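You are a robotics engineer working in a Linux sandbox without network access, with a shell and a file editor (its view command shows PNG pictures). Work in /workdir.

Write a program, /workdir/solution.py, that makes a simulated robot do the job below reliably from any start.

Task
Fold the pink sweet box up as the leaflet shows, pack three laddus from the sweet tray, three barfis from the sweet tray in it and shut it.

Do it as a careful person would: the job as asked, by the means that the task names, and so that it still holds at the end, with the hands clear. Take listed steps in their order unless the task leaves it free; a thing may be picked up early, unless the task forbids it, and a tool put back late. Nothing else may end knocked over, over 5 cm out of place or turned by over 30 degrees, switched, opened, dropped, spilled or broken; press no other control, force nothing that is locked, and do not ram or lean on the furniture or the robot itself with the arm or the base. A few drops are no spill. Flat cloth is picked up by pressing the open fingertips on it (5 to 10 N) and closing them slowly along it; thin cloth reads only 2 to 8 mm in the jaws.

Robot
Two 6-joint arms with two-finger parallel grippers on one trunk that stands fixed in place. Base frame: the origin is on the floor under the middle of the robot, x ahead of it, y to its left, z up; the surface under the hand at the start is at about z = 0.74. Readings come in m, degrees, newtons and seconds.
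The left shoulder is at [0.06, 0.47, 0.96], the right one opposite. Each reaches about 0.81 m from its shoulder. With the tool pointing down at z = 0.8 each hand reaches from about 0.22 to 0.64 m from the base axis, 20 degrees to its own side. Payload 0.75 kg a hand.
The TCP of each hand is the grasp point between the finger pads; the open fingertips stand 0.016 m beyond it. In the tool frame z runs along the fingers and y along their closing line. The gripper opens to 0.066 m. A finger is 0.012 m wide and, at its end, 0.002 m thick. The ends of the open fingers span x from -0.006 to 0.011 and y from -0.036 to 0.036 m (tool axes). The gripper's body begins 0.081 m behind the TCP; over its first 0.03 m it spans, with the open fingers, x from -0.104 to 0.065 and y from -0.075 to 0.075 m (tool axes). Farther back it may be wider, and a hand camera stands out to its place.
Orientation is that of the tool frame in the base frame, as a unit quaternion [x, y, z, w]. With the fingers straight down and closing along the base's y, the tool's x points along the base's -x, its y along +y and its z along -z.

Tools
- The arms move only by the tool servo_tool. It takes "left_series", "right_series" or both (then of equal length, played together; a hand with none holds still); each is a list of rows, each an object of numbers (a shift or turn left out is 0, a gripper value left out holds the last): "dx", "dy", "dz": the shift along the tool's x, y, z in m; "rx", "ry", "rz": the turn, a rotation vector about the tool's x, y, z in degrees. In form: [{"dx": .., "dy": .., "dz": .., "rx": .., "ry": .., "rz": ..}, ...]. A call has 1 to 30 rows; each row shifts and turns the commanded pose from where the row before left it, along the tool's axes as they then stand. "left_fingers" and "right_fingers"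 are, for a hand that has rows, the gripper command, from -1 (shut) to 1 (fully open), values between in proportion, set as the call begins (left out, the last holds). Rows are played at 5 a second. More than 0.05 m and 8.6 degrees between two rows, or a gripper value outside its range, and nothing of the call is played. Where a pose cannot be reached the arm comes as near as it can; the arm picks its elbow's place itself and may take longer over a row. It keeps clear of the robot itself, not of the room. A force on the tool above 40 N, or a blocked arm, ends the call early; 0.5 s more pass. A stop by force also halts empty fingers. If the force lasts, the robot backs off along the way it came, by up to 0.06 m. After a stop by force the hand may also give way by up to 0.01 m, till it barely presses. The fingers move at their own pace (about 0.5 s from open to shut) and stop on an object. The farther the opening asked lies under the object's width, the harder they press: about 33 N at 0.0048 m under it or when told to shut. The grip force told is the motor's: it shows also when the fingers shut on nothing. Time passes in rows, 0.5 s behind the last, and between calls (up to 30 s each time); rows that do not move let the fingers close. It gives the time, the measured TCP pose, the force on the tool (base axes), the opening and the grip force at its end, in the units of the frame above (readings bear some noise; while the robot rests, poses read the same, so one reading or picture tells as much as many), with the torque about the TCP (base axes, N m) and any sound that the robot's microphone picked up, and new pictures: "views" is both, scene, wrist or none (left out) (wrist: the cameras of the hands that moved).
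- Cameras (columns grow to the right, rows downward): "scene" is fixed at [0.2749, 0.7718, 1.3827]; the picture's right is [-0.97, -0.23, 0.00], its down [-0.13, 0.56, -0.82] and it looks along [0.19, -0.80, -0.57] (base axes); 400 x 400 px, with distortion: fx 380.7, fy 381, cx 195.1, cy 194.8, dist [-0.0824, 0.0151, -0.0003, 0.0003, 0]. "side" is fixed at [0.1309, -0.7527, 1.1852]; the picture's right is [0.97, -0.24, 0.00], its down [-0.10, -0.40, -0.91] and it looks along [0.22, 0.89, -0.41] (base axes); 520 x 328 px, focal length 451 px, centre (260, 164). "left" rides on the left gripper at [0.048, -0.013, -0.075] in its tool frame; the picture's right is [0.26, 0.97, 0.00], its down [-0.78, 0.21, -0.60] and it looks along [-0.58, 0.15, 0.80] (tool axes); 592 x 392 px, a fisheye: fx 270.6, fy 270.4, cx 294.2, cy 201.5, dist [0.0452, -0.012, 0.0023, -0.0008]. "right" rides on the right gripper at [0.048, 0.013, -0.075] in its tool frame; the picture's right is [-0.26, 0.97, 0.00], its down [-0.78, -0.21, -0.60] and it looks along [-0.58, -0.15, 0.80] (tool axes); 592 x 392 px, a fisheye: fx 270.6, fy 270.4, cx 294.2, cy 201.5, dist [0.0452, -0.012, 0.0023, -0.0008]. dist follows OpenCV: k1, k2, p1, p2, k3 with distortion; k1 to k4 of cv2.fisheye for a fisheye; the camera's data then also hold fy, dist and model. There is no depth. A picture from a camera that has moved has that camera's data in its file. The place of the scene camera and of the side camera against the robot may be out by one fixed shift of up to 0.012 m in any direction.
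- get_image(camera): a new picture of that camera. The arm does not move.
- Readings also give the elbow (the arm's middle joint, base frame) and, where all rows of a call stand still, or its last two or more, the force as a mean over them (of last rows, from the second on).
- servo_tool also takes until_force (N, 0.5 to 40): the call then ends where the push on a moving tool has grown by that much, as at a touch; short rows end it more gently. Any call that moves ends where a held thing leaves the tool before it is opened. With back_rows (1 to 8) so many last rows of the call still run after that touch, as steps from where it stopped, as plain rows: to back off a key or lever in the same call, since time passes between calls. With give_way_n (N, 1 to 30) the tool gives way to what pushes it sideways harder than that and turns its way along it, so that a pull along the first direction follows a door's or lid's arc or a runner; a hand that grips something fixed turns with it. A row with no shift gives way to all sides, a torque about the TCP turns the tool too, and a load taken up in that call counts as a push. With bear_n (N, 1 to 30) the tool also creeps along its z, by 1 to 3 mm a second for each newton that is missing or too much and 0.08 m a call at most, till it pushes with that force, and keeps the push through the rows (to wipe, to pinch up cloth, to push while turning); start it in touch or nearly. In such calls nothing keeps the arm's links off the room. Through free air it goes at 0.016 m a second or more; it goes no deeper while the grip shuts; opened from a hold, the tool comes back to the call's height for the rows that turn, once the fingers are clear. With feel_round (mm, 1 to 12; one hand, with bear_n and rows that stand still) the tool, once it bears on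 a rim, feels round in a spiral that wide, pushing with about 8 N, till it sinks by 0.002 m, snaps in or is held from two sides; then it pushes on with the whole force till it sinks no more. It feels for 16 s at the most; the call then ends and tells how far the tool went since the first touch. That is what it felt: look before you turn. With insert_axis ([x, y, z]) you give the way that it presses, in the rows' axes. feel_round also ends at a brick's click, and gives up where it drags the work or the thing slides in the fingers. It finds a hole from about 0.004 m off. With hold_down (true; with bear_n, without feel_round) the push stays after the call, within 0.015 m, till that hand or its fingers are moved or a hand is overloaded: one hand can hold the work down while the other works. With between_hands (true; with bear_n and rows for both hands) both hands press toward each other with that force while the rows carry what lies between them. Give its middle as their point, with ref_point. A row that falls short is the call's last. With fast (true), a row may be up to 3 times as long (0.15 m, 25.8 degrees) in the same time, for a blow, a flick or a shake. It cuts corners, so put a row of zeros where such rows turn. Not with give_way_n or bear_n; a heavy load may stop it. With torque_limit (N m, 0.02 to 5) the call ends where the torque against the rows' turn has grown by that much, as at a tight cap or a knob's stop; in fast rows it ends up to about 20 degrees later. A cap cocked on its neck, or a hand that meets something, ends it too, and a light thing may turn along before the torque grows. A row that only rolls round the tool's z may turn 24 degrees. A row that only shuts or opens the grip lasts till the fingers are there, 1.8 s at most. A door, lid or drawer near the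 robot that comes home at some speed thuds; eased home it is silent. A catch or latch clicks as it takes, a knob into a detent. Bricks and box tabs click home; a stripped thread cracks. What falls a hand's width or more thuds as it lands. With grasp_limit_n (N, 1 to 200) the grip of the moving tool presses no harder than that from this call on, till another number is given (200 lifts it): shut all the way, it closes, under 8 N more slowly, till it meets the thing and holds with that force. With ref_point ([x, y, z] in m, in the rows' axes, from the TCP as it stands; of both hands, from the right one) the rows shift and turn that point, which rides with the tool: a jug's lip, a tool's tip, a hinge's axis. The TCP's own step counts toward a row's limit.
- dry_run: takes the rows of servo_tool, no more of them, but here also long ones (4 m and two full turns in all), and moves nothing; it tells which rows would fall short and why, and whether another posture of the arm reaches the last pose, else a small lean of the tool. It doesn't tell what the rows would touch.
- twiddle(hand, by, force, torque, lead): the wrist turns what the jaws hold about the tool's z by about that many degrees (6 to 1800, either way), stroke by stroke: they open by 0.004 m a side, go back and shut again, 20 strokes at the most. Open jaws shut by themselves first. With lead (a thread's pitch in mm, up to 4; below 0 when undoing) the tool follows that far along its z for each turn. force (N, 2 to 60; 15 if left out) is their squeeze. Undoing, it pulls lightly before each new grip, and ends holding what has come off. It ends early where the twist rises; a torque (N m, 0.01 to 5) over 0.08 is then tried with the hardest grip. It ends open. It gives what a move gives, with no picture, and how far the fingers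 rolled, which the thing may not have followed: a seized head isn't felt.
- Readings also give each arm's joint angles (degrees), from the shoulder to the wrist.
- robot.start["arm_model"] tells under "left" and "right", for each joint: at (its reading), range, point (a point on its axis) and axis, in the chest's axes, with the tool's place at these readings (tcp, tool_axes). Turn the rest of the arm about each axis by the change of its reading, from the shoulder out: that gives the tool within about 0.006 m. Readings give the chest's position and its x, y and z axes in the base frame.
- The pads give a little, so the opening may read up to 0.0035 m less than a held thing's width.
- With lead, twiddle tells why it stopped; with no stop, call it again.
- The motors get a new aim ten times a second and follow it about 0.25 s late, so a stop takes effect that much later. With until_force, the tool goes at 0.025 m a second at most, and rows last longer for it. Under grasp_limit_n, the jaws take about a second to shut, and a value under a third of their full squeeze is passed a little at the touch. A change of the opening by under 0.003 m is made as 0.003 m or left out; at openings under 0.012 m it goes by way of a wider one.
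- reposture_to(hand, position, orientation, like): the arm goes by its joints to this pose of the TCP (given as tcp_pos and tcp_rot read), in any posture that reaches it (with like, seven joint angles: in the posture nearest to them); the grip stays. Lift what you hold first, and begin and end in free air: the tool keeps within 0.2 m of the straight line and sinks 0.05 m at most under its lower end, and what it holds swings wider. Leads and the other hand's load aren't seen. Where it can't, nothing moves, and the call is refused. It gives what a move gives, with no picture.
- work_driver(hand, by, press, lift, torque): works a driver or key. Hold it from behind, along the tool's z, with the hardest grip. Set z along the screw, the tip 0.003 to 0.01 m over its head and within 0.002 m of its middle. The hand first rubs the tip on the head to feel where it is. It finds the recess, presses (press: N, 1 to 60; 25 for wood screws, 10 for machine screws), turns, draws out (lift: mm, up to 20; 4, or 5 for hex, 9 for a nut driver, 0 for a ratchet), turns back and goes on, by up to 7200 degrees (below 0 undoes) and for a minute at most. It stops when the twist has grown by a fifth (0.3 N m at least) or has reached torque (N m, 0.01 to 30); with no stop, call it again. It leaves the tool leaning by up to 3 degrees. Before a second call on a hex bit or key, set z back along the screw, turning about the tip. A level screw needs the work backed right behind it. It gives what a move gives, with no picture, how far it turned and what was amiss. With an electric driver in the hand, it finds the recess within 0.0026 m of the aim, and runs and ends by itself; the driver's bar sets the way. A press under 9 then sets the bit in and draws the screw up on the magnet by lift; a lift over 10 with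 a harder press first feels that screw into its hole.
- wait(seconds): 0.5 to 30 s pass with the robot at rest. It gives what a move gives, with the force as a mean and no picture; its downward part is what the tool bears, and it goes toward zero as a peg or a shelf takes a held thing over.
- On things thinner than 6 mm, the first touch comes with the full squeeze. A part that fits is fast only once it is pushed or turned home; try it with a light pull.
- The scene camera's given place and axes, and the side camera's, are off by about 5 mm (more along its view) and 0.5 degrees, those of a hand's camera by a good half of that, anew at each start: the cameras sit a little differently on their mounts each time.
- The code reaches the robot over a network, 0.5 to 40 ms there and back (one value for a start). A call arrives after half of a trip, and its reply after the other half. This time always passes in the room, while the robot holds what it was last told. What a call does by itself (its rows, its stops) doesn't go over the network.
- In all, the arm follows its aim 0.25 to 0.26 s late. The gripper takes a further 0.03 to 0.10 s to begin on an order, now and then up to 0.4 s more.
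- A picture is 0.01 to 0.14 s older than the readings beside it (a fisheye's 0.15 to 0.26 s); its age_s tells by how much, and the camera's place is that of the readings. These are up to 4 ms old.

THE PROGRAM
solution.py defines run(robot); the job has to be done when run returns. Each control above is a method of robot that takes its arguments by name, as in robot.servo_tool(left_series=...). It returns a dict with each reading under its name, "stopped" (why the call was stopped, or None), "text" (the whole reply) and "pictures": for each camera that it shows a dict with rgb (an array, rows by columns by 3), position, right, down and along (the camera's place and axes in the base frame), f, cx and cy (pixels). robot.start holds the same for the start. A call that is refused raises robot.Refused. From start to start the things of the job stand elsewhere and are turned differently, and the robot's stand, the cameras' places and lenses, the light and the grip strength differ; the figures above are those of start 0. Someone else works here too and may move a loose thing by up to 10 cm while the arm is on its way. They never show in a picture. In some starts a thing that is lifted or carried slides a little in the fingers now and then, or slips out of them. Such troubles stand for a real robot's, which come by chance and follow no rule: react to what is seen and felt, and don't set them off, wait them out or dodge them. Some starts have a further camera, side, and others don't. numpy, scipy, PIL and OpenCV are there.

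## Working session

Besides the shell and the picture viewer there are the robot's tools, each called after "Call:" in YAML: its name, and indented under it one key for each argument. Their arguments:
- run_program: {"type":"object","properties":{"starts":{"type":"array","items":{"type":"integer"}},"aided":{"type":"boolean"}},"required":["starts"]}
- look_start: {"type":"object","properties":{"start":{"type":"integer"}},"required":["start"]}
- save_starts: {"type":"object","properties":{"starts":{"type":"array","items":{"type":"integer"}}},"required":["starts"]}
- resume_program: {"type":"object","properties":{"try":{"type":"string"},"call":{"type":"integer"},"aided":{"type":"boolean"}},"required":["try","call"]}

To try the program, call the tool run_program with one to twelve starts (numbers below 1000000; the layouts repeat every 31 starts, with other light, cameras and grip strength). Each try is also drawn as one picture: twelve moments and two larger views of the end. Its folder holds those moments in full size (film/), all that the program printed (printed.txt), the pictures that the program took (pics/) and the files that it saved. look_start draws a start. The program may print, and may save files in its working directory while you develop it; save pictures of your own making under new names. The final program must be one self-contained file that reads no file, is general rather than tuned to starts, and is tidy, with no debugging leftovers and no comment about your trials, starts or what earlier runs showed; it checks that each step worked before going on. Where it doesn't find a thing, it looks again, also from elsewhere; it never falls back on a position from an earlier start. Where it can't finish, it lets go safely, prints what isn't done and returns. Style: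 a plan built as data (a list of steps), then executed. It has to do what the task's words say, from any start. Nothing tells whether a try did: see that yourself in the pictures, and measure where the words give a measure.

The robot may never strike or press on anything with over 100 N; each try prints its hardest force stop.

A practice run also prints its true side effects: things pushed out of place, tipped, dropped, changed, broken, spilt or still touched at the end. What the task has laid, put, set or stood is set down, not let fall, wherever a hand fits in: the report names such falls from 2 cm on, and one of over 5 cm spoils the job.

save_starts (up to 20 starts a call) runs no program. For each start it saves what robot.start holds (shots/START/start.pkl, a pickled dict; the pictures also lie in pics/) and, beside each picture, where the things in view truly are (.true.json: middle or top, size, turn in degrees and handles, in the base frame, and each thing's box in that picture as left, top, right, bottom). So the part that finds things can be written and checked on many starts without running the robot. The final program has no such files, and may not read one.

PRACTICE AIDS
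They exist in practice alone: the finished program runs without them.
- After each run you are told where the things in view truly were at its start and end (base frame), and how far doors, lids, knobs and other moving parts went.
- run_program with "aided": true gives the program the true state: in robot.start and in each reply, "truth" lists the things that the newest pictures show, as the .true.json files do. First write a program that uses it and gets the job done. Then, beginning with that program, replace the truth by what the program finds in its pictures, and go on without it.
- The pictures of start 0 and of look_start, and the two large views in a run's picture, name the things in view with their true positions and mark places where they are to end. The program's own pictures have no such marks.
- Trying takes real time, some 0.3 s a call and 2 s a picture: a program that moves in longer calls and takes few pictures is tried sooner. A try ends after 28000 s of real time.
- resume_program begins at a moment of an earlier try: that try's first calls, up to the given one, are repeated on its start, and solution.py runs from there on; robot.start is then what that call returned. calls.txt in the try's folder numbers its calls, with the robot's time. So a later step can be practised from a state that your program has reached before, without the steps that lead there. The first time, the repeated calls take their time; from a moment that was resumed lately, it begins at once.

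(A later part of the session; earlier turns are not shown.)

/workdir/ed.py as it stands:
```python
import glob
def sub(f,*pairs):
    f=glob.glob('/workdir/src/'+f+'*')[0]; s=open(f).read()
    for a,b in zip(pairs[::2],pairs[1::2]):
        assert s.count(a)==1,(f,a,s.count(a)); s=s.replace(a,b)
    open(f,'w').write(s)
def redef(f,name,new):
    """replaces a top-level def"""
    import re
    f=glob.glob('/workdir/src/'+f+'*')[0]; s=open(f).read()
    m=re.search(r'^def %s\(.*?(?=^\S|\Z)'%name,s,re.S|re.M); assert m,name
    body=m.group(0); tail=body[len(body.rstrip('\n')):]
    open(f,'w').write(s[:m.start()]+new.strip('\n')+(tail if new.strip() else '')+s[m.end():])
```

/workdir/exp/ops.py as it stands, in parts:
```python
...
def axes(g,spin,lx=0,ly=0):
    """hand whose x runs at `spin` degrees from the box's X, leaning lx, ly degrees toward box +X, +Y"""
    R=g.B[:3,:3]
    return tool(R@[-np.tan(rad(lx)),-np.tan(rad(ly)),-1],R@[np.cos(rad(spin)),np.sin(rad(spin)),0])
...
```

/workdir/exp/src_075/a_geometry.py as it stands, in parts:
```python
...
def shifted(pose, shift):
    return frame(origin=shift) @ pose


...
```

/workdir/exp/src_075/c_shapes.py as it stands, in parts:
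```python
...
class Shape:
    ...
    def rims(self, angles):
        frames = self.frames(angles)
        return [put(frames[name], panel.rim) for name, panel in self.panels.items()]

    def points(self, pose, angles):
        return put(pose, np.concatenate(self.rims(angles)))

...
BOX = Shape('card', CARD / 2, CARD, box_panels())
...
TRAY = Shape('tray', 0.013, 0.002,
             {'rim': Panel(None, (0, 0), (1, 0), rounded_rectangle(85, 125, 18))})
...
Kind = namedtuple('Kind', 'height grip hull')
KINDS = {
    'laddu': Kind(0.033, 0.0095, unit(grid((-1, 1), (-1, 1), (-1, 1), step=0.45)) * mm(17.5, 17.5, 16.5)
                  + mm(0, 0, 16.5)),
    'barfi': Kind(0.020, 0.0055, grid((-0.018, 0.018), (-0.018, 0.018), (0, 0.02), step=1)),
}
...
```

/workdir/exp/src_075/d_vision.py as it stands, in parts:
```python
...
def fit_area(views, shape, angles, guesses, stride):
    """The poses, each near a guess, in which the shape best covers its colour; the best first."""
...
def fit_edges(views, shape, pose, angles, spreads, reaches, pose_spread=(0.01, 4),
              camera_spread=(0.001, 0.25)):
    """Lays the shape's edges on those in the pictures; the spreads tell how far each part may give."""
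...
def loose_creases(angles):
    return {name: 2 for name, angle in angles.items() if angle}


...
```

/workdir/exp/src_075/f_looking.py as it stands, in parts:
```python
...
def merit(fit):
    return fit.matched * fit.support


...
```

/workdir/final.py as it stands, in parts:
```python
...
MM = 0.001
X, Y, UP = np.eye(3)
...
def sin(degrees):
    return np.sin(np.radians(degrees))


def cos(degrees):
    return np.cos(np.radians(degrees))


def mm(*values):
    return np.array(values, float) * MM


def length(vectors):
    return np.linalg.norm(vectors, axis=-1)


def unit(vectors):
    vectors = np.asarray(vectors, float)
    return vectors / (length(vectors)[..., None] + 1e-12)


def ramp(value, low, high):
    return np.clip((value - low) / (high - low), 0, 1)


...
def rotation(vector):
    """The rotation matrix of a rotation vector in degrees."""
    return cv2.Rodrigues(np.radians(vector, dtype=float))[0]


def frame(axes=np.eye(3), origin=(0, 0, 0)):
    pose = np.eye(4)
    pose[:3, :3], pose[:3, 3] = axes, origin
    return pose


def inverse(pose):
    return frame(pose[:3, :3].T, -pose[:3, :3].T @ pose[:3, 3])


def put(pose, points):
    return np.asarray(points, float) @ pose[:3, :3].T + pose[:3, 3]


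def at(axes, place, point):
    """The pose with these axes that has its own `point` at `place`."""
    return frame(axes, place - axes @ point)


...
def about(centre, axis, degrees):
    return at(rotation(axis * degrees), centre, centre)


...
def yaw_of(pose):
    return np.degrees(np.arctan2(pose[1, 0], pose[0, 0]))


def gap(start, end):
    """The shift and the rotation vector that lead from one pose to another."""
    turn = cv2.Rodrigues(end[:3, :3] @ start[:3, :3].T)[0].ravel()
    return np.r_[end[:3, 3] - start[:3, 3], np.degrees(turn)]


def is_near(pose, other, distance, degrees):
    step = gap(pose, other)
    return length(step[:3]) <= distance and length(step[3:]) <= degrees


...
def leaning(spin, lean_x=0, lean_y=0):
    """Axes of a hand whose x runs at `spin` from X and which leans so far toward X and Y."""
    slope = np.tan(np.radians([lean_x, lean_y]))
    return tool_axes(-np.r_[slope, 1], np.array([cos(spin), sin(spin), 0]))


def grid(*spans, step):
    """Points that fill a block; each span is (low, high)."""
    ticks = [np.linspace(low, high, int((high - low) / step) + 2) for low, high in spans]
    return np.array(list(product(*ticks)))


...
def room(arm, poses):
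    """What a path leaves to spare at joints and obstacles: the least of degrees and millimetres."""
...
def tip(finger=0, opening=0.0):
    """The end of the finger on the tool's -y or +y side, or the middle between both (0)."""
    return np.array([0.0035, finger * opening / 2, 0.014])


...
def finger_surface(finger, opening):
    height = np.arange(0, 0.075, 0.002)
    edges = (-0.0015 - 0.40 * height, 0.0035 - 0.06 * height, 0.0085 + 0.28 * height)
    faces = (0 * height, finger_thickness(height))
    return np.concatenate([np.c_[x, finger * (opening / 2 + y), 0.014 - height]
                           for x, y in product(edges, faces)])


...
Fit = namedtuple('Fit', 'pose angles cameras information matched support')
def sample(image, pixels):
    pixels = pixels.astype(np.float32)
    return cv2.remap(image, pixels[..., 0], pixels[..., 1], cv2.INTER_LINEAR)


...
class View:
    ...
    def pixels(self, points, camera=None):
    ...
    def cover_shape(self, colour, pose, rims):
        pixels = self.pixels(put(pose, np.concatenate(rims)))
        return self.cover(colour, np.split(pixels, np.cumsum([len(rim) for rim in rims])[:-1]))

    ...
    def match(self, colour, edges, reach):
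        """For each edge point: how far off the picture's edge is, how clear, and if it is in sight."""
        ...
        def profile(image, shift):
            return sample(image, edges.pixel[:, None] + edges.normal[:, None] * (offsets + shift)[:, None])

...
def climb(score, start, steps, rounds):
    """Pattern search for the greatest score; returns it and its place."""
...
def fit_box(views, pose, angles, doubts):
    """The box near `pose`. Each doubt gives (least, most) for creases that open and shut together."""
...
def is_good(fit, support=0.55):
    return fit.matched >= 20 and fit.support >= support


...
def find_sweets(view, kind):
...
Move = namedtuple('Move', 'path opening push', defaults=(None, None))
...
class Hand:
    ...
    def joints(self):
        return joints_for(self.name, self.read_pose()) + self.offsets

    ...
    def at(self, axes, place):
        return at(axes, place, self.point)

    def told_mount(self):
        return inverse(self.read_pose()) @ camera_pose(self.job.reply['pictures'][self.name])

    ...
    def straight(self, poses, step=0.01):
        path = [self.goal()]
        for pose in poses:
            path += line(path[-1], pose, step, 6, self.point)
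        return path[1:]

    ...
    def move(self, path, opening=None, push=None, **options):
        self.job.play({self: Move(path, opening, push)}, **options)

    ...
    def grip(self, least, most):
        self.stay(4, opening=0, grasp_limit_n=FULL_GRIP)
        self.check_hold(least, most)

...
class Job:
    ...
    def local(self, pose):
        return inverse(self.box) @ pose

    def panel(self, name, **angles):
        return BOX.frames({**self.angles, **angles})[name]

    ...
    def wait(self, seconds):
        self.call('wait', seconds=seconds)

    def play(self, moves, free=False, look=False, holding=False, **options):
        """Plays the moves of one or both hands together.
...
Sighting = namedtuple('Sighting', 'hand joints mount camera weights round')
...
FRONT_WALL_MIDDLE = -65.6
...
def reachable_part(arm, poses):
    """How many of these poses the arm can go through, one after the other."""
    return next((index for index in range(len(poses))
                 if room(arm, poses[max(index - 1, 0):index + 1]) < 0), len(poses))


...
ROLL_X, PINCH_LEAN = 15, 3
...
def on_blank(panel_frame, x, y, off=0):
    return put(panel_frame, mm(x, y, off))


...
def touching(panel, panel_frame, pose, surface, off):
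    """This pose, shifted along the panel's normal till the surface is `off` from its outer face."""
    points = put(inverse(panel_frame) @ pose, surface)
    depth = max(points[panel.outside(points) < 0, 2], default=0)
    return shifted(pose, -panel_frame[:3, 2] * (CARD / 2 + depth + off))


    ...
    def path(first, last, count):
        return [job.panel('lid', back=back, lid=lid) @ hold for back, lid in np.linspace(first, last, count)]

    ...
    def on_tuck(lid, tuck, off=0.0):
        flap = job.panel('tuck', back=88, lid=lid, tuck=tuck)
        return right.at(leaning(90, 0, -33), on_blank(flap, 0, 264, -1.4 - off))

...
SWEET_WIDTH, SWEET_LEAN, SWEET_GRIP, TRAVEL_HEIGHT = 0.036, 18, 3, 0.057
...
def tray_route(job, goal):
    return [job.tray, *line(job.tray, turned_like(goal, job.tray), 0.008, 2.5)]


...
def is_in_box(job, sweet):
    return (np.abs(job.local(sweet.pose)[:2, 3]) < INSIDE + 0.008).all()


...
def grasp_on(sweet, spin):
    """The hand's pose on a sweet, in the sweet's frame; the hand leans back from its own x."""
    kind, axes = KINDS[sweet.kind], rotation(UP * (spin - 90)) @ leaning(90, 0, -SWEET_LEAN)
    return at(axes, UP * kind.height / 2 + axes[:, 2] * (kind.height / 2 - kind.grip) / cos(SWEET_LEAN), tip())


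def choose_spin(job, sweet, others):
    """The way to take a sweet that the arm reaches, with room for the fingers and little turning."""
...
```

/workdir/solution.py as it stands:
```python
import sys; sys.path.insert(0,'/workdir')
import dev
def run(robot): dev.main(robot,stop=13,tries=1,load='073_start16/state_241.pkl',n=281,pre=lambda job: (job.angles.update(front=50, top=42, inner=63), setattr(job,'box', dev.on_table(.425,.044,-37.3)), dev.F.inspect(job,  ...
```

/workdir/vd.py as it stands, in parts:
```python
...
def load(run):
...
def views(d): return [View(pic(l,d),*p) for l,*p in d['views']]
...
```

```bash
cd /workdir && ./build && cp final.py /tmp/before.py && cat > /tmp/wrap.py <<'E'
import sys; sys.path.insert(0,'/workdir')
from ed import sub
sub('c', """    'laddu': Kind(0.033, 0.0095, unit(grid((-1, 1), (-1, 1), (-1, 1), step=0.45)) * mm(17.5, 17.5, 16.5)
                  + mm(0, 0, 16.5)),""",
"""    'laddu': Kind(0.033, 0.0095, unit(grid((-1, 1), (-1, 1), (-1, 1), step=0.45))
                  * mm(17.5, 17.5, 16.5) + mm(0, 0, 16.5)),""")
sub('d',
"        normal *= np.sign((normal * (self.pixels(points + across * MM, camera) - pixel)).sum(1))[:, None]",
"        away = self.pixels(points + across * MM, camera) - pixel\n        normal *= np.sign((normal * away).sum(1))[:, None]",
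"For each edge point: how far off the picture's edge is, how clear, and if it is in sight.",
"For each edge point: how far off the picture's edge is, how clear, and if in sight.",
"            return sample(image, edges.pixel[:, None] + edges.normal[:, None] * (offsets + shift)[:, None])",
"            steps = edges.normal[:, None] * (offsets + shift)[:, None]\n            return sample(image, edges.pixel[:, None] + steps)",
"""        before, change, after = (length(profile(self.logs, shift + 1) - profile(self.logs, shift - 1))
                                 for shift in (-1, 0, 1))""",
"""        before, change, after = (
            length(profile(self.logs, shift + 1) - profile(self.logs, shift - 1))
            for shift in (-1, 0, 1))""",
"""    results = [climb(score, (*put(guess, middle)[:2], yaw_of(guess)), (stride, stride, 400 * stride), 4)
               for guess in guesses]""",
"""    steps = (stride, stride, 400 * stride)
    results = [climb(score, (*put(guess, middle)[:2], yaw_of(guess)), steps, 4)
               for guess in guesses]""",
"        total += view.cover_shape(shape.colour, pose, shape.rims(angles)) + 30 * (clear - 0.45)[sight].sum()",
"        total += (view.cover_shape(shape.colour, pose, shape.rims(angles))\n                  + 30 * (clear - 0.45)[sight].sum())",
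"Lays the shape's edges on those in the pictures; the spreads tell how far each part may give.",
"Lays the shape's edges on those in the pictures; the spreads tell how far parts may give.",
"        all_edges = [view.edges(shape, moved, turned, camera) for view, camera in zip(views, cameras)]",
"        all_edges = [view.edges(shape, moved, turned, camera)\n                     for view, camera in zip(views, cameras)]",
"""        offset, clear, sight = np.concatenate(
            [view.match(shape.colour, edges, reach) for view, edges in zip(views, all_edges)], axis=1)""",
"""        offset, clear, sight = np.concatenate([view.match(shape.colour, edges, reach)
                                               for view, edges in zip(views, all_edges)], axis=1)""",
"The box near `pose`. Each doubt gives (least, most) for creases that open and shut together.",
"The box near `pose`. Each doubt gives (least, most) for creases that move together.",
"The tray near `guess`, or round the sweets on it, or wherever it is; None if it is not seen.",
"The tray near `guess`, or round the sweets on it, or wherever it is; None if unseen.",
"""    value, best = max((climb(score, (*place[:2], yaw), (0.006, 0.006, turn_step), 5) for yaw in turns),
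                      key=lambda result: result[0])""",
"""    results = [climb(score, (*place[:2], yaw), (0.006, 0.006, turn_step), 5) for yaw in turns]
    value, best = max(results, key=lambda result: result[0])""")
sub('f',
"The pose of a hand whose camera is at `eye` and sees the target, its fingers toward `heading`.",
"The pose of a hand whose camera sees the target from `eye`, its fingers toward `heading`.",
"            fit = max([fit, *(fit_box(views, pose, job.angles, doubts) for pose in poses)], key=merit)",
"            rivals = [fit_box(views, pose, job.angles, doubts) for pose in poses]\n            fit = max([fit, *rivals], key=merit)",
"Pictures of the blank from several postures, each with the camera's pose in the box's frame.",
"Sightings of the blank from several postures, with the camera's pose in the box's frame.",
"""                sightings.append(Sighting(hand.name, hand.joints() - hand.offsets, hand.told_mount(),
                                          inverse(fit.pose) @ fit.cameras[0],""",
"""                sightings.append(Sighting(hand.name, hand.joints() - hand.offsets,
                                          hand.told_mount(), inverse(fit.pose) @ fit.cameras[0],""",
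"Joint offsets and camera mounts that fit all sightings, the box's last pose, and the misfit.",
"Joint offsets and camera mounts that fit all sightings, the box's last pose, the misfit.")
sub('g',
"        if room(hand.name, [job.box @ motion @ pose for motion in (np.eye(4), *motions[::3], motions[-1])]) > 0:",
"        stages = (np.eye(4), *motions[::3], motions[-1])\n        if room(hand.name, [job.box @ motion @ pose for motion in stages]) > 0:",
"        moves[hand] = Move(path, None, press * (0.35 * ahead / (length(ahead)[:, None] + 1e-4) - UP))",
"        friction = 0.35 * ahead / (length(ahead)[:, None] + 1e-4)\n        moves[hand] = Move(path, None, press * (friction - UP))",
"    parts = [reachable_part(hand.name, [place @ pose for place in route]) for hand, _, pose in options]",
"    parts = [reachable_part(hand.name, [place @ pose for place in route])\n             for hand, _, pose in options]")
sub('h',
"              push=[rotation(axis * angle) @ (UP * 3 - outward * 4 * cos(angle)) for angle in angles])",
"              push=[rotation(axis * angle) @ (UP * 3 - outward * 4 * cos(angle))\n                    for angle in angles])",
"        wall_angle = np.interp(angle, [0, 50, 90, 150], [standing, min(standing, 84), min(standing, 82), 74])",
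"        wall_angle = np.interp(angle, [0, 50, 90, 150],\n                               [standing, min(standing, 84), min(standing, 82), 74])",
"""        place = on_blank(ear, hand.sign * (99.5 + 8 * ramp(angle, 40, 90)), toward * (65.7 + radius))
        return touching(BOX.panels[name], ear, hand.at(axes, place), finger_surface(finger, opening), off)""",
"""        place = on_blank(ear, hand.sign * (99.5 + 8 * ramp(angle, 40, 90)),
                         toward * (65.7 + radius))
        return touching(BOX.panels[name], ear, hand.at(axes, place),
                        finger_surface(finger, opening), off)""",
"    return on_blank(job.panel('inner', front=front, top=top, inner=inner), ROLL_X, -120.8 - radius, -1.4)",
"    panel = job.panel('inner', front=front, top=top, inner=inner)\n    return on_blank(panel, ROLL_X, -120.8 - radius, -1.4)",
"        push = Y * np.interp(total, [205, 235], [5, 1]) - UP * np.interp(total, [168, 190, 235], [2, 7, 10])",
"        push = (Y * np.interp(total, [205, 235], [5, 1])\n                - UP * np.interp(total, [168, 190, 235], [2, 7, 10]))",
"The left hand presses the tabs home, while the right one, which guides them, eases its grip.",
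"The left hand presses the tabs home while the right one, guiding them, eases its grip.",
"""    hand.move([place @ hand.at(leaning(180, 22 * part, PINCH_LEAN * (part - 1)), mm(x, FRONT_WALL_MIDDLE, z))
               for place, part in zip(route, parts)], push=[friction - UP * 6] * len(route))""",
"""    grips = [hand.at(leaning(180, 22 * part, PINCH_LEAN * (part - 1)), mm(x, FRONT_WALL_MIDDLE, z))
             for part in parts]
    hand.move([place @ grip for place, grip in zip(route, grips)],
              push=[friction - UP * 6] * len(route))""",
"The shut fingers bend a back ear once more, so that it springs back no farther than square.",
"The shut fingers bend a back ear once more, so that it springs back only to square.",
"    along, across = panel_frame[:3, :3] @ [cos(direction), sin(direction), 0], panel_frame[:3, 2] * flip",
"    along = panel_frame[:3, :3] @ [cos(direction), sin(direction), 0]\n    across = panel_frame[:3, 2] * flip",
"        return [job.panel('lid', back=back, lid=lid) @ hold for back, lid in np.linspace(first, last, count)]",
"        return [job.panel('lid', back=back, lid=lid) @ hold\n                for back, lid in np.linspace(first, last, count)]",
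"""    hand.move([about(centre, axis, angle - start) @ held for angle in np.linspace(start, top, 21)[1:]])
    job.wait(5)
    job.angles[name] = 55
    hand.move([about(centre, axis, angle - start) @ held for angle in np.linspace(top, 55, 7)[1:]])
""",
"""
    def turn(first, last, rows):
        hand.move([about(centre, axis, angle - start) @ held
                   for angle in np.linspace(first, last, rows + 1)[1:]])

    turn(start, top, 20)
    job.wait(5)
    job.angles[name] = 55
    turn(top, 55, 6)
""",
"With one finger behind the lid, the other folds the bent wing flat on it; the hand keeps hold.",
"With one finger behind the lid, the other folds the bent wing flat on it and keeps hold.",
"    for name, place, direction, flip in (('tuck', (48, 258), 202, -1), ('right wing', (104, 192), 236, 1)):",
"    for name, place, direction, flip in (('tuck', (48, 258), 202, -1),\n                                         ('right wing', (104, 192), 236, 1)):",
"The left hand lays the lid down, one finger behind the back wall; the right one guides the tuck in.",
"The left hand lays the lid down, a finger behind the back wall; the right guides the tuck.",
"""    job.play({right: Move(right.straight([on_tuck(62, angle) for angle in np.linspace(tuck, tucked, 7)]),
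                          None, Y * 4),
""",
"""    bending = right.straight([on_tuck(62, angle) for angle in np.linspace(tuck, tucked, 7)])
    job.play({right: Move(bending, None, Y * 4),
""")
sub('i',
"The tray's pose, told with the one of its two ends ahead that is nearer to the other pose's.",
"The same pose of the tray, or that turned half round, whichever is nearer to the other.",
"    grip = max(grips, key=lambda pose: room(hand.name, [place @ pose for place in (*route[::3], route[-1])]))",
"    stages = (*route[::3], route[-1])\n    grip = max(grips, key=lambda pose: room(hand.name, [place @ pose for place in stages]))",
"    x, y, _ = np.concatenate([TRAY.points(job.local(pose), {}) for pose in tray_route(job, job.tray_home)]).T",
"    x, y, _ = np.concatenate([TRAY.points(job.local(pose), {})\n                              for pose in tray_route(job, job.tray_home)]).T",
"    return at(axes, UP * kind.height / 2 + axes[:, 2] * (kind.height / 2 - kind.grip) / cos(SWEET_LEAN), tip())",
"    beyond_middle = axes[:, 2] * (kind.height / 2 - kind.grip) / cos(SWEET_LEAN)\n    return at(axes, UP * kind.height / 2 + beyond_middle, tip())",
"The way to take a sweet that the arm reaches, with room for the fingers and little turning.",
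"A way to take a sweet that the arm reaches, with room for the fingers and little turning.",
"Takes a sweet that is not yet packed; returns the hand's pose on it, its x along the sweet's Y.",
"Takes a sweet that is not yet packed; returns the hand's pose on it, with its x along Y.",
"        sweets = [sweet for each in KINDS for sweet in find_sweets(view, each) if not is_in_box(job, sweet)]",
"        sweets = [sweet for each in KINDS for sweet in find_sweets(view, each)\n                  if not is_in_box(job, sweet)]",
"    grasp = grasp_on(sweet, choose_spin(job, sweet, [other for other in sweets if other is not sweet]))",
"    others = [other for other in sweets if other is not sweet]\n    grasp = grasp_on(sweet, choose_spin(job, sweet, others))")
sub('f', "    if is_good(fit, 0.45) and is_near(fit.pose, job.box, 0.012, 6):",
"    if is_good(fit, 0.38 if fit.matched > 120 else 0.45) and is_near(fit.pose, job.box, 0.012, 6):")
E
python /tmp/wrap.py && ./build && awk 'length > 100 {print FNR": "$0}' final.py; wc -l final.py; python -c "import ast;ast.parse(open('/workdir/final.py').read())"; tail -c 300 src/c_shapes.py | xxd | tail -2; timeout 300 python dry2.py 3 | tail -5
```

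```text
2097 final.py
3 382 l5 r5 bring2:10 l5 r5 bring11:7 bring14:7 bring15:7
   15 l bring>shift_box>take_wall {'plat': 10}
   15 l bring>shift_box {'box': 1}
   21 l shut_lid {'box': 1}bash: xxd: command not found
```

```bash
cd /workdir && cat dev.py && cat vd.py && cat tb && ls runs/073_start22 | head -30
```

```text
"""practice harness: logs, compares with the truth, saves states; the program itself is final.py"""
import sys,os,pickle,glob,time,traceback,json
import numpy as np
import final as F
from final import *
NAMES={'front wall':'front','wall top':'top','inner wall':'inner','back wall':'back','lid flap':'tuck','left lid wing':'left wing','right lid wing':'right wing'}
SHORT={'left side':'sL','right side':'sR','front':'fr','top':'top','inner':'in','back':'bk','lid':'lid','tuck':'tk','left front ear':'feL','right front ear':'feR','left back ear':'beL','right back ear':'beR','left wing':'wL','right wing':'wR'}
class S: n=0; box=None; ang={}; tray=None; sweets=[]; job=None; step=-1; last={}; log=None; dump=None; pics={}; fresh={}; tilt=0; z=0; verbose=False
def log(*a):
    if S.log is None: S.log=open('log.txt','w')
    print(*a,file=S.log,flush=True)
def tag():
    st=[f.name for f in traceback.extract_stack() if f.filename.endswith('final.py')]
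    return '>'.join(s for s in st if s not in('run','attempt','perform','verify','carry_out','move','through','play','stay','call','<genexpr>','<lambda>','approach','<listcomp>'))
def truth(r):
    th=r.get('truth')
    if not th: return ''
    out=''; S.fresh={}
    for e in th:
        if e['name']=='pink sweet box':
            S.box=on_table(*e['centre'][:2],e['yaw']); S.tilt=e['tilt']; t='[%d,%d,%d,%d%s]'%(*np.round(np.array(e['centre'])*1e3),e['yaw'],',t%s'%e['tilt'] if e['tilt'] else '')
            if t!=S.last.get('b'): out+=t
            S.last['b']=t
        elif e['name']=='sweet tray': S.tray=on_table(*e['centre'][:2],e['yaw'])
        elif 'now' in e and e['name'].startswith('pink'):
            n=e['name'][15:]; n=NAMES.get(n,n); S.fresh[n]=e['now']
            if abs(e['now']-S.last.get(n,0))>=1.5: out+=' %s%d'%(SHORT[n],round(e['now'])); S.last[n]=e['now']
            S.ang[n]=e['now']
    S.sweets=[e for e in th if e['name'] in KINDS]
    return out
class Proxy:
    def __init__(s,robot): s.r=robot; s.start=robot.start; s.Refused=robot.Refused
    def __getattr__(s,name):
        def call(**k):
            try: r=getattr(s.r,name)(**k)
            except s.Refused as e: log('REFUSED',name,tag(),e); raise
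            S.n+=1; out=[]
            for c,p in (r.get('pictures') or {}).items(): p['file']='%s/pics/%03d_%s.png'%(os.getcwd(),S.n,c)
            job=S.job; old=job.reply; job.reply=r
            for h in job.hands.values():
                if h.name+'_series' in k:
                    e=h.miss()*1e3; f=np.array(r[h.name+'_wrist_force'])@job.box[:3,:3]
                    out+=['%s%d e%.1f,%.1f,%.1f F%.0f,%.0f,%.0f o%.1f/%.0f'%(h.name[0].upper(),len(k[h.name+'_series']),*e,*f,r[h.name+'_opening']*1e3,r[h.name+'_grip_force'])]
                    if np.abs(e).max()>35 or S.verbose: out+=['\n      JOINTS',r[h.name+'_joint angles'],'cmd',np.round(np.degrees(joints_for(h.name,h.command)),1),np.round(h.command[:3,3]*1e3,1),'aim',np.round(np.degrees(h.aim),1),'read',r[h.name+'_tcp_pos'],'\n      TEXT',' '.join(l for l in r['text'].splitlines() if not l.startswith(('left_','right_','chest','truth')))[:500],'\n     ']
            job.reply=old
            extra={a[:30]:str(b)[:110] for a,b in r.items() if not a.startswith(('left_','right_','chest','stopped ')) and a not in('text','truth','pictures','clock') and b and 'allow' not in a and 'so far' not in a}
            log(S.n,'%.0fs'%r['clock'],tag(),*out,truth(r),extra or '')
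            return r
        return call
def err(T,Tt,period=360):
    if Tt is None or T is None: return ''
    return 'err %.1f,%.1f,%.1f'%(*(T[:2,3]-Tt[:2,3])*1e3,wrap(yaw_of(T)-yaw_of(Tt),period))
def pz(T): return '(%.0f,%.0f,%.1f)'%(*T[:2,3]*1e3,yaw_of(T))
def vdump(kind,views,**k):
    if S.dump is None: S.dump=open('vision.pkl','wb')
    pickle.dump(dict(kind=kind,n=S.n,step=S.step,tag=tag(),views=[({a:b for a,b in v.lens.items() if a!='rgb'},v.pose,[f.astype('f4') for f in v.fingers]) for v in views],tbox=S.box,tang=dict(S.ang),fresh=dict(S.fresh),ttray=S.tray,sweets=S.sweets,**k),S.dump); S.dump.flush()
def wrapf(name):
    def deco(w):
        f=getattr(F,name); setattr(F,name,lambda *a,**k:w(f,*a,**k))
    return deco
@wrapf('fit_box')
def _(f,views,pose,angles,doubts):
    t=time.process_time(); fit=f(views,pose,angles,doubts); vdump('box',views,pose=pose,angles=dict(angles),doubts=doubts,fit=tuple(fit)); ranges=[n for d in doubts for n in d]
    log('   fit_box',pz(fit.pose),err(fit.pose,S.box),'m%d s%.2f'%(fit.matched,fit.support),*['%s %.0f/%s'%(SHORT[n],fit.angles[n],S.fresh.get(n,'?')) for n in ranges],'%.1fs'%(time.process_time()-t)); return fit
@wrapf('fit_edges')
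def _(f,views,shape,pose,angles,*a):
    fit=f(views,shape,pose,angles,*a); caller=sys._getframe(2).f_code.co_name
    if caller=='<genexpr>':
        S.fits.append(fit)
        if len(S.fits)==1: vdump('edges',views,shape=shape.colour,pose=pose,angles=dict(angles),args=a,caller='sight_box',fit=tuple(fit))
    elif caller not in('fit_box',):
        vdump('edges',views,shape=shape.colour,pose=pose,angles=dict(angles),args=a,caller=caller,fit=tuple(fit))
        if caller!='fit_camera': log('   ',caller,pz(fit.pose),'moved %.1f,%.1f,%.1f'%(*gap(pose,fit.pose)[:2]*1e3,gap(pose,fit.pose)[5]),err(fit.pose,S.box) if shape is BOX else err(fit.pose,S.tray,180),'m%d s%.2f'%(fit.matched,fit.support))
        else: log('    fit_camera',pz(fit.pose),'m%d s%.2f'%(fit.matched,fit.support))
    return fit
def serr(sw):
    c=[e for e in S.sweets if e['name']==sw.kind]
    if not c: return ''
    e=min(c,key=lambda e:length(np.array(e['centre'][:2])-sw.pose[:2,3])); return '%.1f,%.1f'%tuple((sw.pose[:2,3]-e['centre'][:2])*1e3)+(',%.0f'%wrap(yaw_of(sw.pose)-e['yaw'],90) if sw.kind=='barfi' else '')
@wrapf('find_sweets')
def _(f,view,kind):
    r=f(view,kind); vdump('sweets',[view],what=kind); log('    find',kind,*[pz(s.pose)+serr(s) for s in r]); return r
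@wrapf('fit_sweet')
def _(f,view,kind,place):
    r=f(view,kind,place)
    if sys._getframe(2).f_code.co_name!='find_sweets': vdump('sweet',[view],what=kind,place=place); log('    fit',kind,pz(r[0].pose),serr(r[0]),'%.2f'%r[1])
    return r
@wrapf('solve_arms')
def _(f,sightings,box):
    r=f(sightings,box); pickle.dump((sightings,box,S.box),open('sightings%d.pkl'%sightings[-1].round,'wb'))
    for n,(o,m) in r[0].items(): log('    cal',n,np.round(np.degrees(o),2),np.round(m[:3,3]*1e3,1),np.round(gap(np.eye(4),m)[3:],2))
    log('    cal box',pz(r[1]),err(r[1],S.box),'misfit %.2f'%r[2],len(sightings)); return r
@wrapf('follow_box')
def _(f,job,hand,hold):
    b=job.box; f(job,hand,hold); log('    follow_box',err(b,S.box),'->',err(job.box,S.box))
@wrapf('sight_box')
def _(f,job,hand):
    b=job.box; S.fits=[]
    try: f(job,hand)
    finally: log('    sight_box',pz(job.box),'moved %.1f,%.1f,%.1f'%(*gap(b,job.box)[:2]*1e3,gap(b,job.box)[5]),err(job.box,S.box),*['m%d s%.2f'%(x.matched,x.support) for x in S.fits[:1 if abs(F.merit(S.fits[1])/(F.merit(S.fits[0])+1e-9)-1)<.15 else 2]])
@wrapf('stand_back')
def _(f,job):
    e=sys.exc_info()[1]
    if isinstance(e,(ValueError,LookupError)): log('!! BUG',traceback.format_exc()[-600:])
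    f(job)
_init=F.Trouble.__init__
def _ti(s,*a): _init(s,*a); log('!! TROUBLE',*a,tag())
F.Trouble.__init__=_ti
def key(r): return np.r_[r['clock']/1e3,r['left_tcp_pos'],r['right_tcp_pos']]
def save(job,label):
    r,rep=job.robot,job.reply; job.robot=job.reply=None
    pickle.dump((key(rep),S.n,S.step,label,job,S.ang,S.box,S.tray),open('state_%03d.pkl'%S.n,'wb')); job.robot,job.reply=r,rep
def restore(robot,load=None):
    best=pickle.load(open('/workdir/runs/'+load,'rb')) if load else None
    for f in [] if load else sorted(glob.glob('/workdir/runs/*/state_*.pkl'),reverse=True)[:3000]:
        try: st=pickle.load(open(f,'rb'))
        except Exception: continue
        if np.abs(st[0]-key(robot.start)).max()<.0006: best=st; log('resumed',f); break
    _,S.n,S.step,_,job,S.ang,S.box,S.tray=best
    for k,v in vars(Job(robot)).items():
        if not hasattr(job,k): setattr(job,k,v)
    for h in job.hands.values(): h.watching=getattr(h,'watching',True)
    job.robot,job.reply=robot,robot.start; job.in_step=not load
    return job
class Done(BaseException): pass
def main(robot,stop=99,tries=None,hook=None,load=None,n=0,pre=None,step=None,abort=True):
    rb=Proxy(robot); first=0; truth(robot.start)
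    if tries: F.TRIES=tries
    for c,p in (robot.start.get('pictures') or {}).items(): p['file']='%s/pics/000_%s.png'%(os.getcwd(),c)
    if robot.start['clock']>0.5: job=restore(rb,load); first=S.step if step is None else step; S.n=n or S.n
    else: job=Job(rb)
    S.job=job; co=F.carry_out; idx={id(s):i for i,s in enumerate(F.PLAN)}
    if hook: return hook(job)
    if pre: pre(job)
    def carry_out(_,step,*a):
        i=idx.get(id(step),S.step)
        if i<first: return None
        if i==len(F.PLAN)-1 and S.step<i-1 and abort: raise Done
        if i>=stop: raise Done
        S.step=i; save(job,step.name); log('=== %d %s @%d'%(i,step.name,S.n)); return co(job,step,*a)
    F.carry_out=carry_out
    try: F.run(rb)
    except Done: S.step=stop; save(job,'stop')
    except Exception: log('!! CRASH',traceback.format_exc()); print('crashed')
    log('END',S.n,'%.0fs'%job.reply['clock'],'cpu %.0f'%time.process_time(),{SHORT[k]:round(v) for k,v in S.ang.items()})
"""vision dumps: load(run) -> list of dicts; show(d) draws the fit"""
IDX={}
import json,pickle,glob,sys,os
import final as F
from final import *
np.set_printoptions(suppress=True,precision=1,linewidth=200)
def load(run):
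    out=[]
    for d in sorted(glob.glob('/workdir/runs/%s*'%run)):
        if not os.path.exists(d+'/vision.pkl'): continue
        f=open(d+'/vision.pkl','rb')
        while True:
            try: x=pickle.load(f); x['run']=os.path.basename(d); out.append(x)
            except EOFError: break
    return out
def pic(l,d):
    if d['run'] not in IDX: IDX[d['run']]=[(f[:-4]+'png',np.r_[j['position'],j['along'],j.get('age_s',0)]) for f in sorted(glob.glob('/workdir/runs/%s/pics/*.json'%d['run'])) if 'true' not in f for j in [json.load(open(f))]]
    k=np.r_[l['position'],l['along'],l.get('age_s',0)]; f=min(IDX[d['run']],key=lambda e:np.abs(e[1]-k).sum())[0]; l['path']=f
    return dict(l,rgb=cv2.imread(f)[...,::-1].copy())
def views(d): return [View(pic(l,d),*p) for l,*p in d['views']]
def draw(v,shape,pose,angles,cam=None,scale=1.6):
    cam=v.pose if cam is None else cam
    im=cv2.resize(v.lens['rgb'][...,::-1],None,fx=scale,fy=scale,interpolation=cv2.INTER_CUBIC); e=v.edges(shape,pose,angles,cam); o,c,s=v.match(shape.colour,e,3)
    for p,oo,cc,ss,ol in zip(e.pixel,o,c,s,e.outline):
        col=(128,128,128) if not ss else (0,255,0) if cc>.3 and abs(oo)<2.5 else (0,0,255) if ol else (255,128,0)
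        cv2.circle(im,tuple(np.int32((p+.5)*scale-.5)),1,col,-1)
    return cv2.rotate(im,cv2.ROTATE_180)
def show(ds,cols=2,scale=1.2,prior=False):
    ims=[]
    for d in ds:
        fit=Fit(*d['fit'])
        for v,c in zip(views(d),fit.cameras):
            sh=TRAY if d.get('shape')=='tray' else BOX
            im=draw(v,sh,d['pose'],d['angles'],None,scale) if prior else draw(v,sh,fit.pose,fit.angles,c,scale)
            cv2.putText(im,'%s %d %s m%d s%.2f'%(d['run'],d['n'],d['tag'][:30],fit.matched,fit.support),(3,14),0,.5,(0,255,255),1); ims.append(im)
    while len(ims)%cols: ims.append(ims[0]*0)
    cv2.imwrite('/workdir/v/m.png',np.vstack([np.hstack(ims[i:i+cols]) for i in range(0,len(ims),cols)]))
if __name__=='__main__':
    D=load(sys.argv[1]); show([[d for d in D if d['n']==int(n) and 'fit' in d][-1] for n in sys.argv[2:]])
#!/bin/bash
# troubles and repeated steps of runs matching $1
for d in /workdir/runs/$1*; do echo "## $(basename $d) $(grep -a '^END' $d/log.txt | cut -c1-22)"; awk '/^=== /{s=$2} /!!|REFUSED|Error|stopped|heard.*thud/{if($0!~/held thing left.*/||s!=12) print s": "$0}' $d/log.txt | grep -av "^[0-9]*: [0-9]* .*'stopped'" | cut -c1-${2:-170}; done
calls.txt
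film
film.png
log.txt
pics
printed.txt
sightings0.pkl
sightings1.pkl
solution.py
state_000.pkl
state_015.pkl
state_023.pkl
state_056.pkl
state_075.pkl
state_094.pkl
state_108.pkl
state_122.pkl
state_136.pkl
state_150.pkl
state_156.pkl
state_162.pkl
state_179.pkl
state_215.pkl
state_243.pkl
state_310.pkl
state_327.pkl
state_336.pkl
state_345.pkl
state_355.pkl
state_364.pkl
```

```bash
cd /workdir && cat > sbtest.py <<'E'
from vd import *
rng=np.random.default_rng(0)
D=[d for r in ('073_start22','073_start19') for d in load(r) if d.get('caller')=='sight_box']
print(len(D))
rows=[]
for d in D:
    vs=views(d); true=Fit(*d['fit']).pose
    for k in range(4):
        r=rng.uniform(.014,.1) if k%2 else rng.uniform(.014,.035); a=rng.uniform(0,360)
        prior=shifted(true@frame(rotation(UP*rng.uniform(-10,10))),(r*cos(a),r*sin(a),0))
        fit,rival=(fit_edges(vs,BOX,p,d['angles'],loose_creases(d['angles']),(16,10,6,4,3),(0.005,1.5)) for p in (prior,*fit_area(vs,BOX,d['angles'],[prior],0.008)))
        if merit(rival)>1.15*merit(fit): fit=rival
        near=is_near(fit.pose,prior,.012,6); wrong=not is_near(fit.pose,true,.006,4)
        rows.append((near and wrong,fit.matched,fit.support))
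        if near and wrong and fit.support>.3: print(d['run'],d['n'],d['tag'][-40:],'r%.0f'%(r*1e3),'m%d s%.2f'%(fit.matched,fit.support),'err %.0f'%(length(gap(fit.pose,true)[:2])*1e3))
print(len(rows),sum(r[0] for r in rows))
E
timeout 550 python sbtest.py
```

```text
91
073_start22 126 fold_ear>hover>sight_box r24 m69 s0.37 err 22
073_start22 360 pack>sight_box r48 m22 s0.35 err 52
073_start19 73 fold_side>pin>hover>sight_box r16 m29 s0.58 err 8
073_start19 188 l_front>raise_flat_front>hover>sight_box r15 m17 s0.76 err 14
073_start19 366 pack>sight_box r36 m32 s0.84 err 35
364 10
```

```bash
cd /workdir && ./build && cp final.py solution.py && cp -r src exp/src_076
```

```text
(no output)
```

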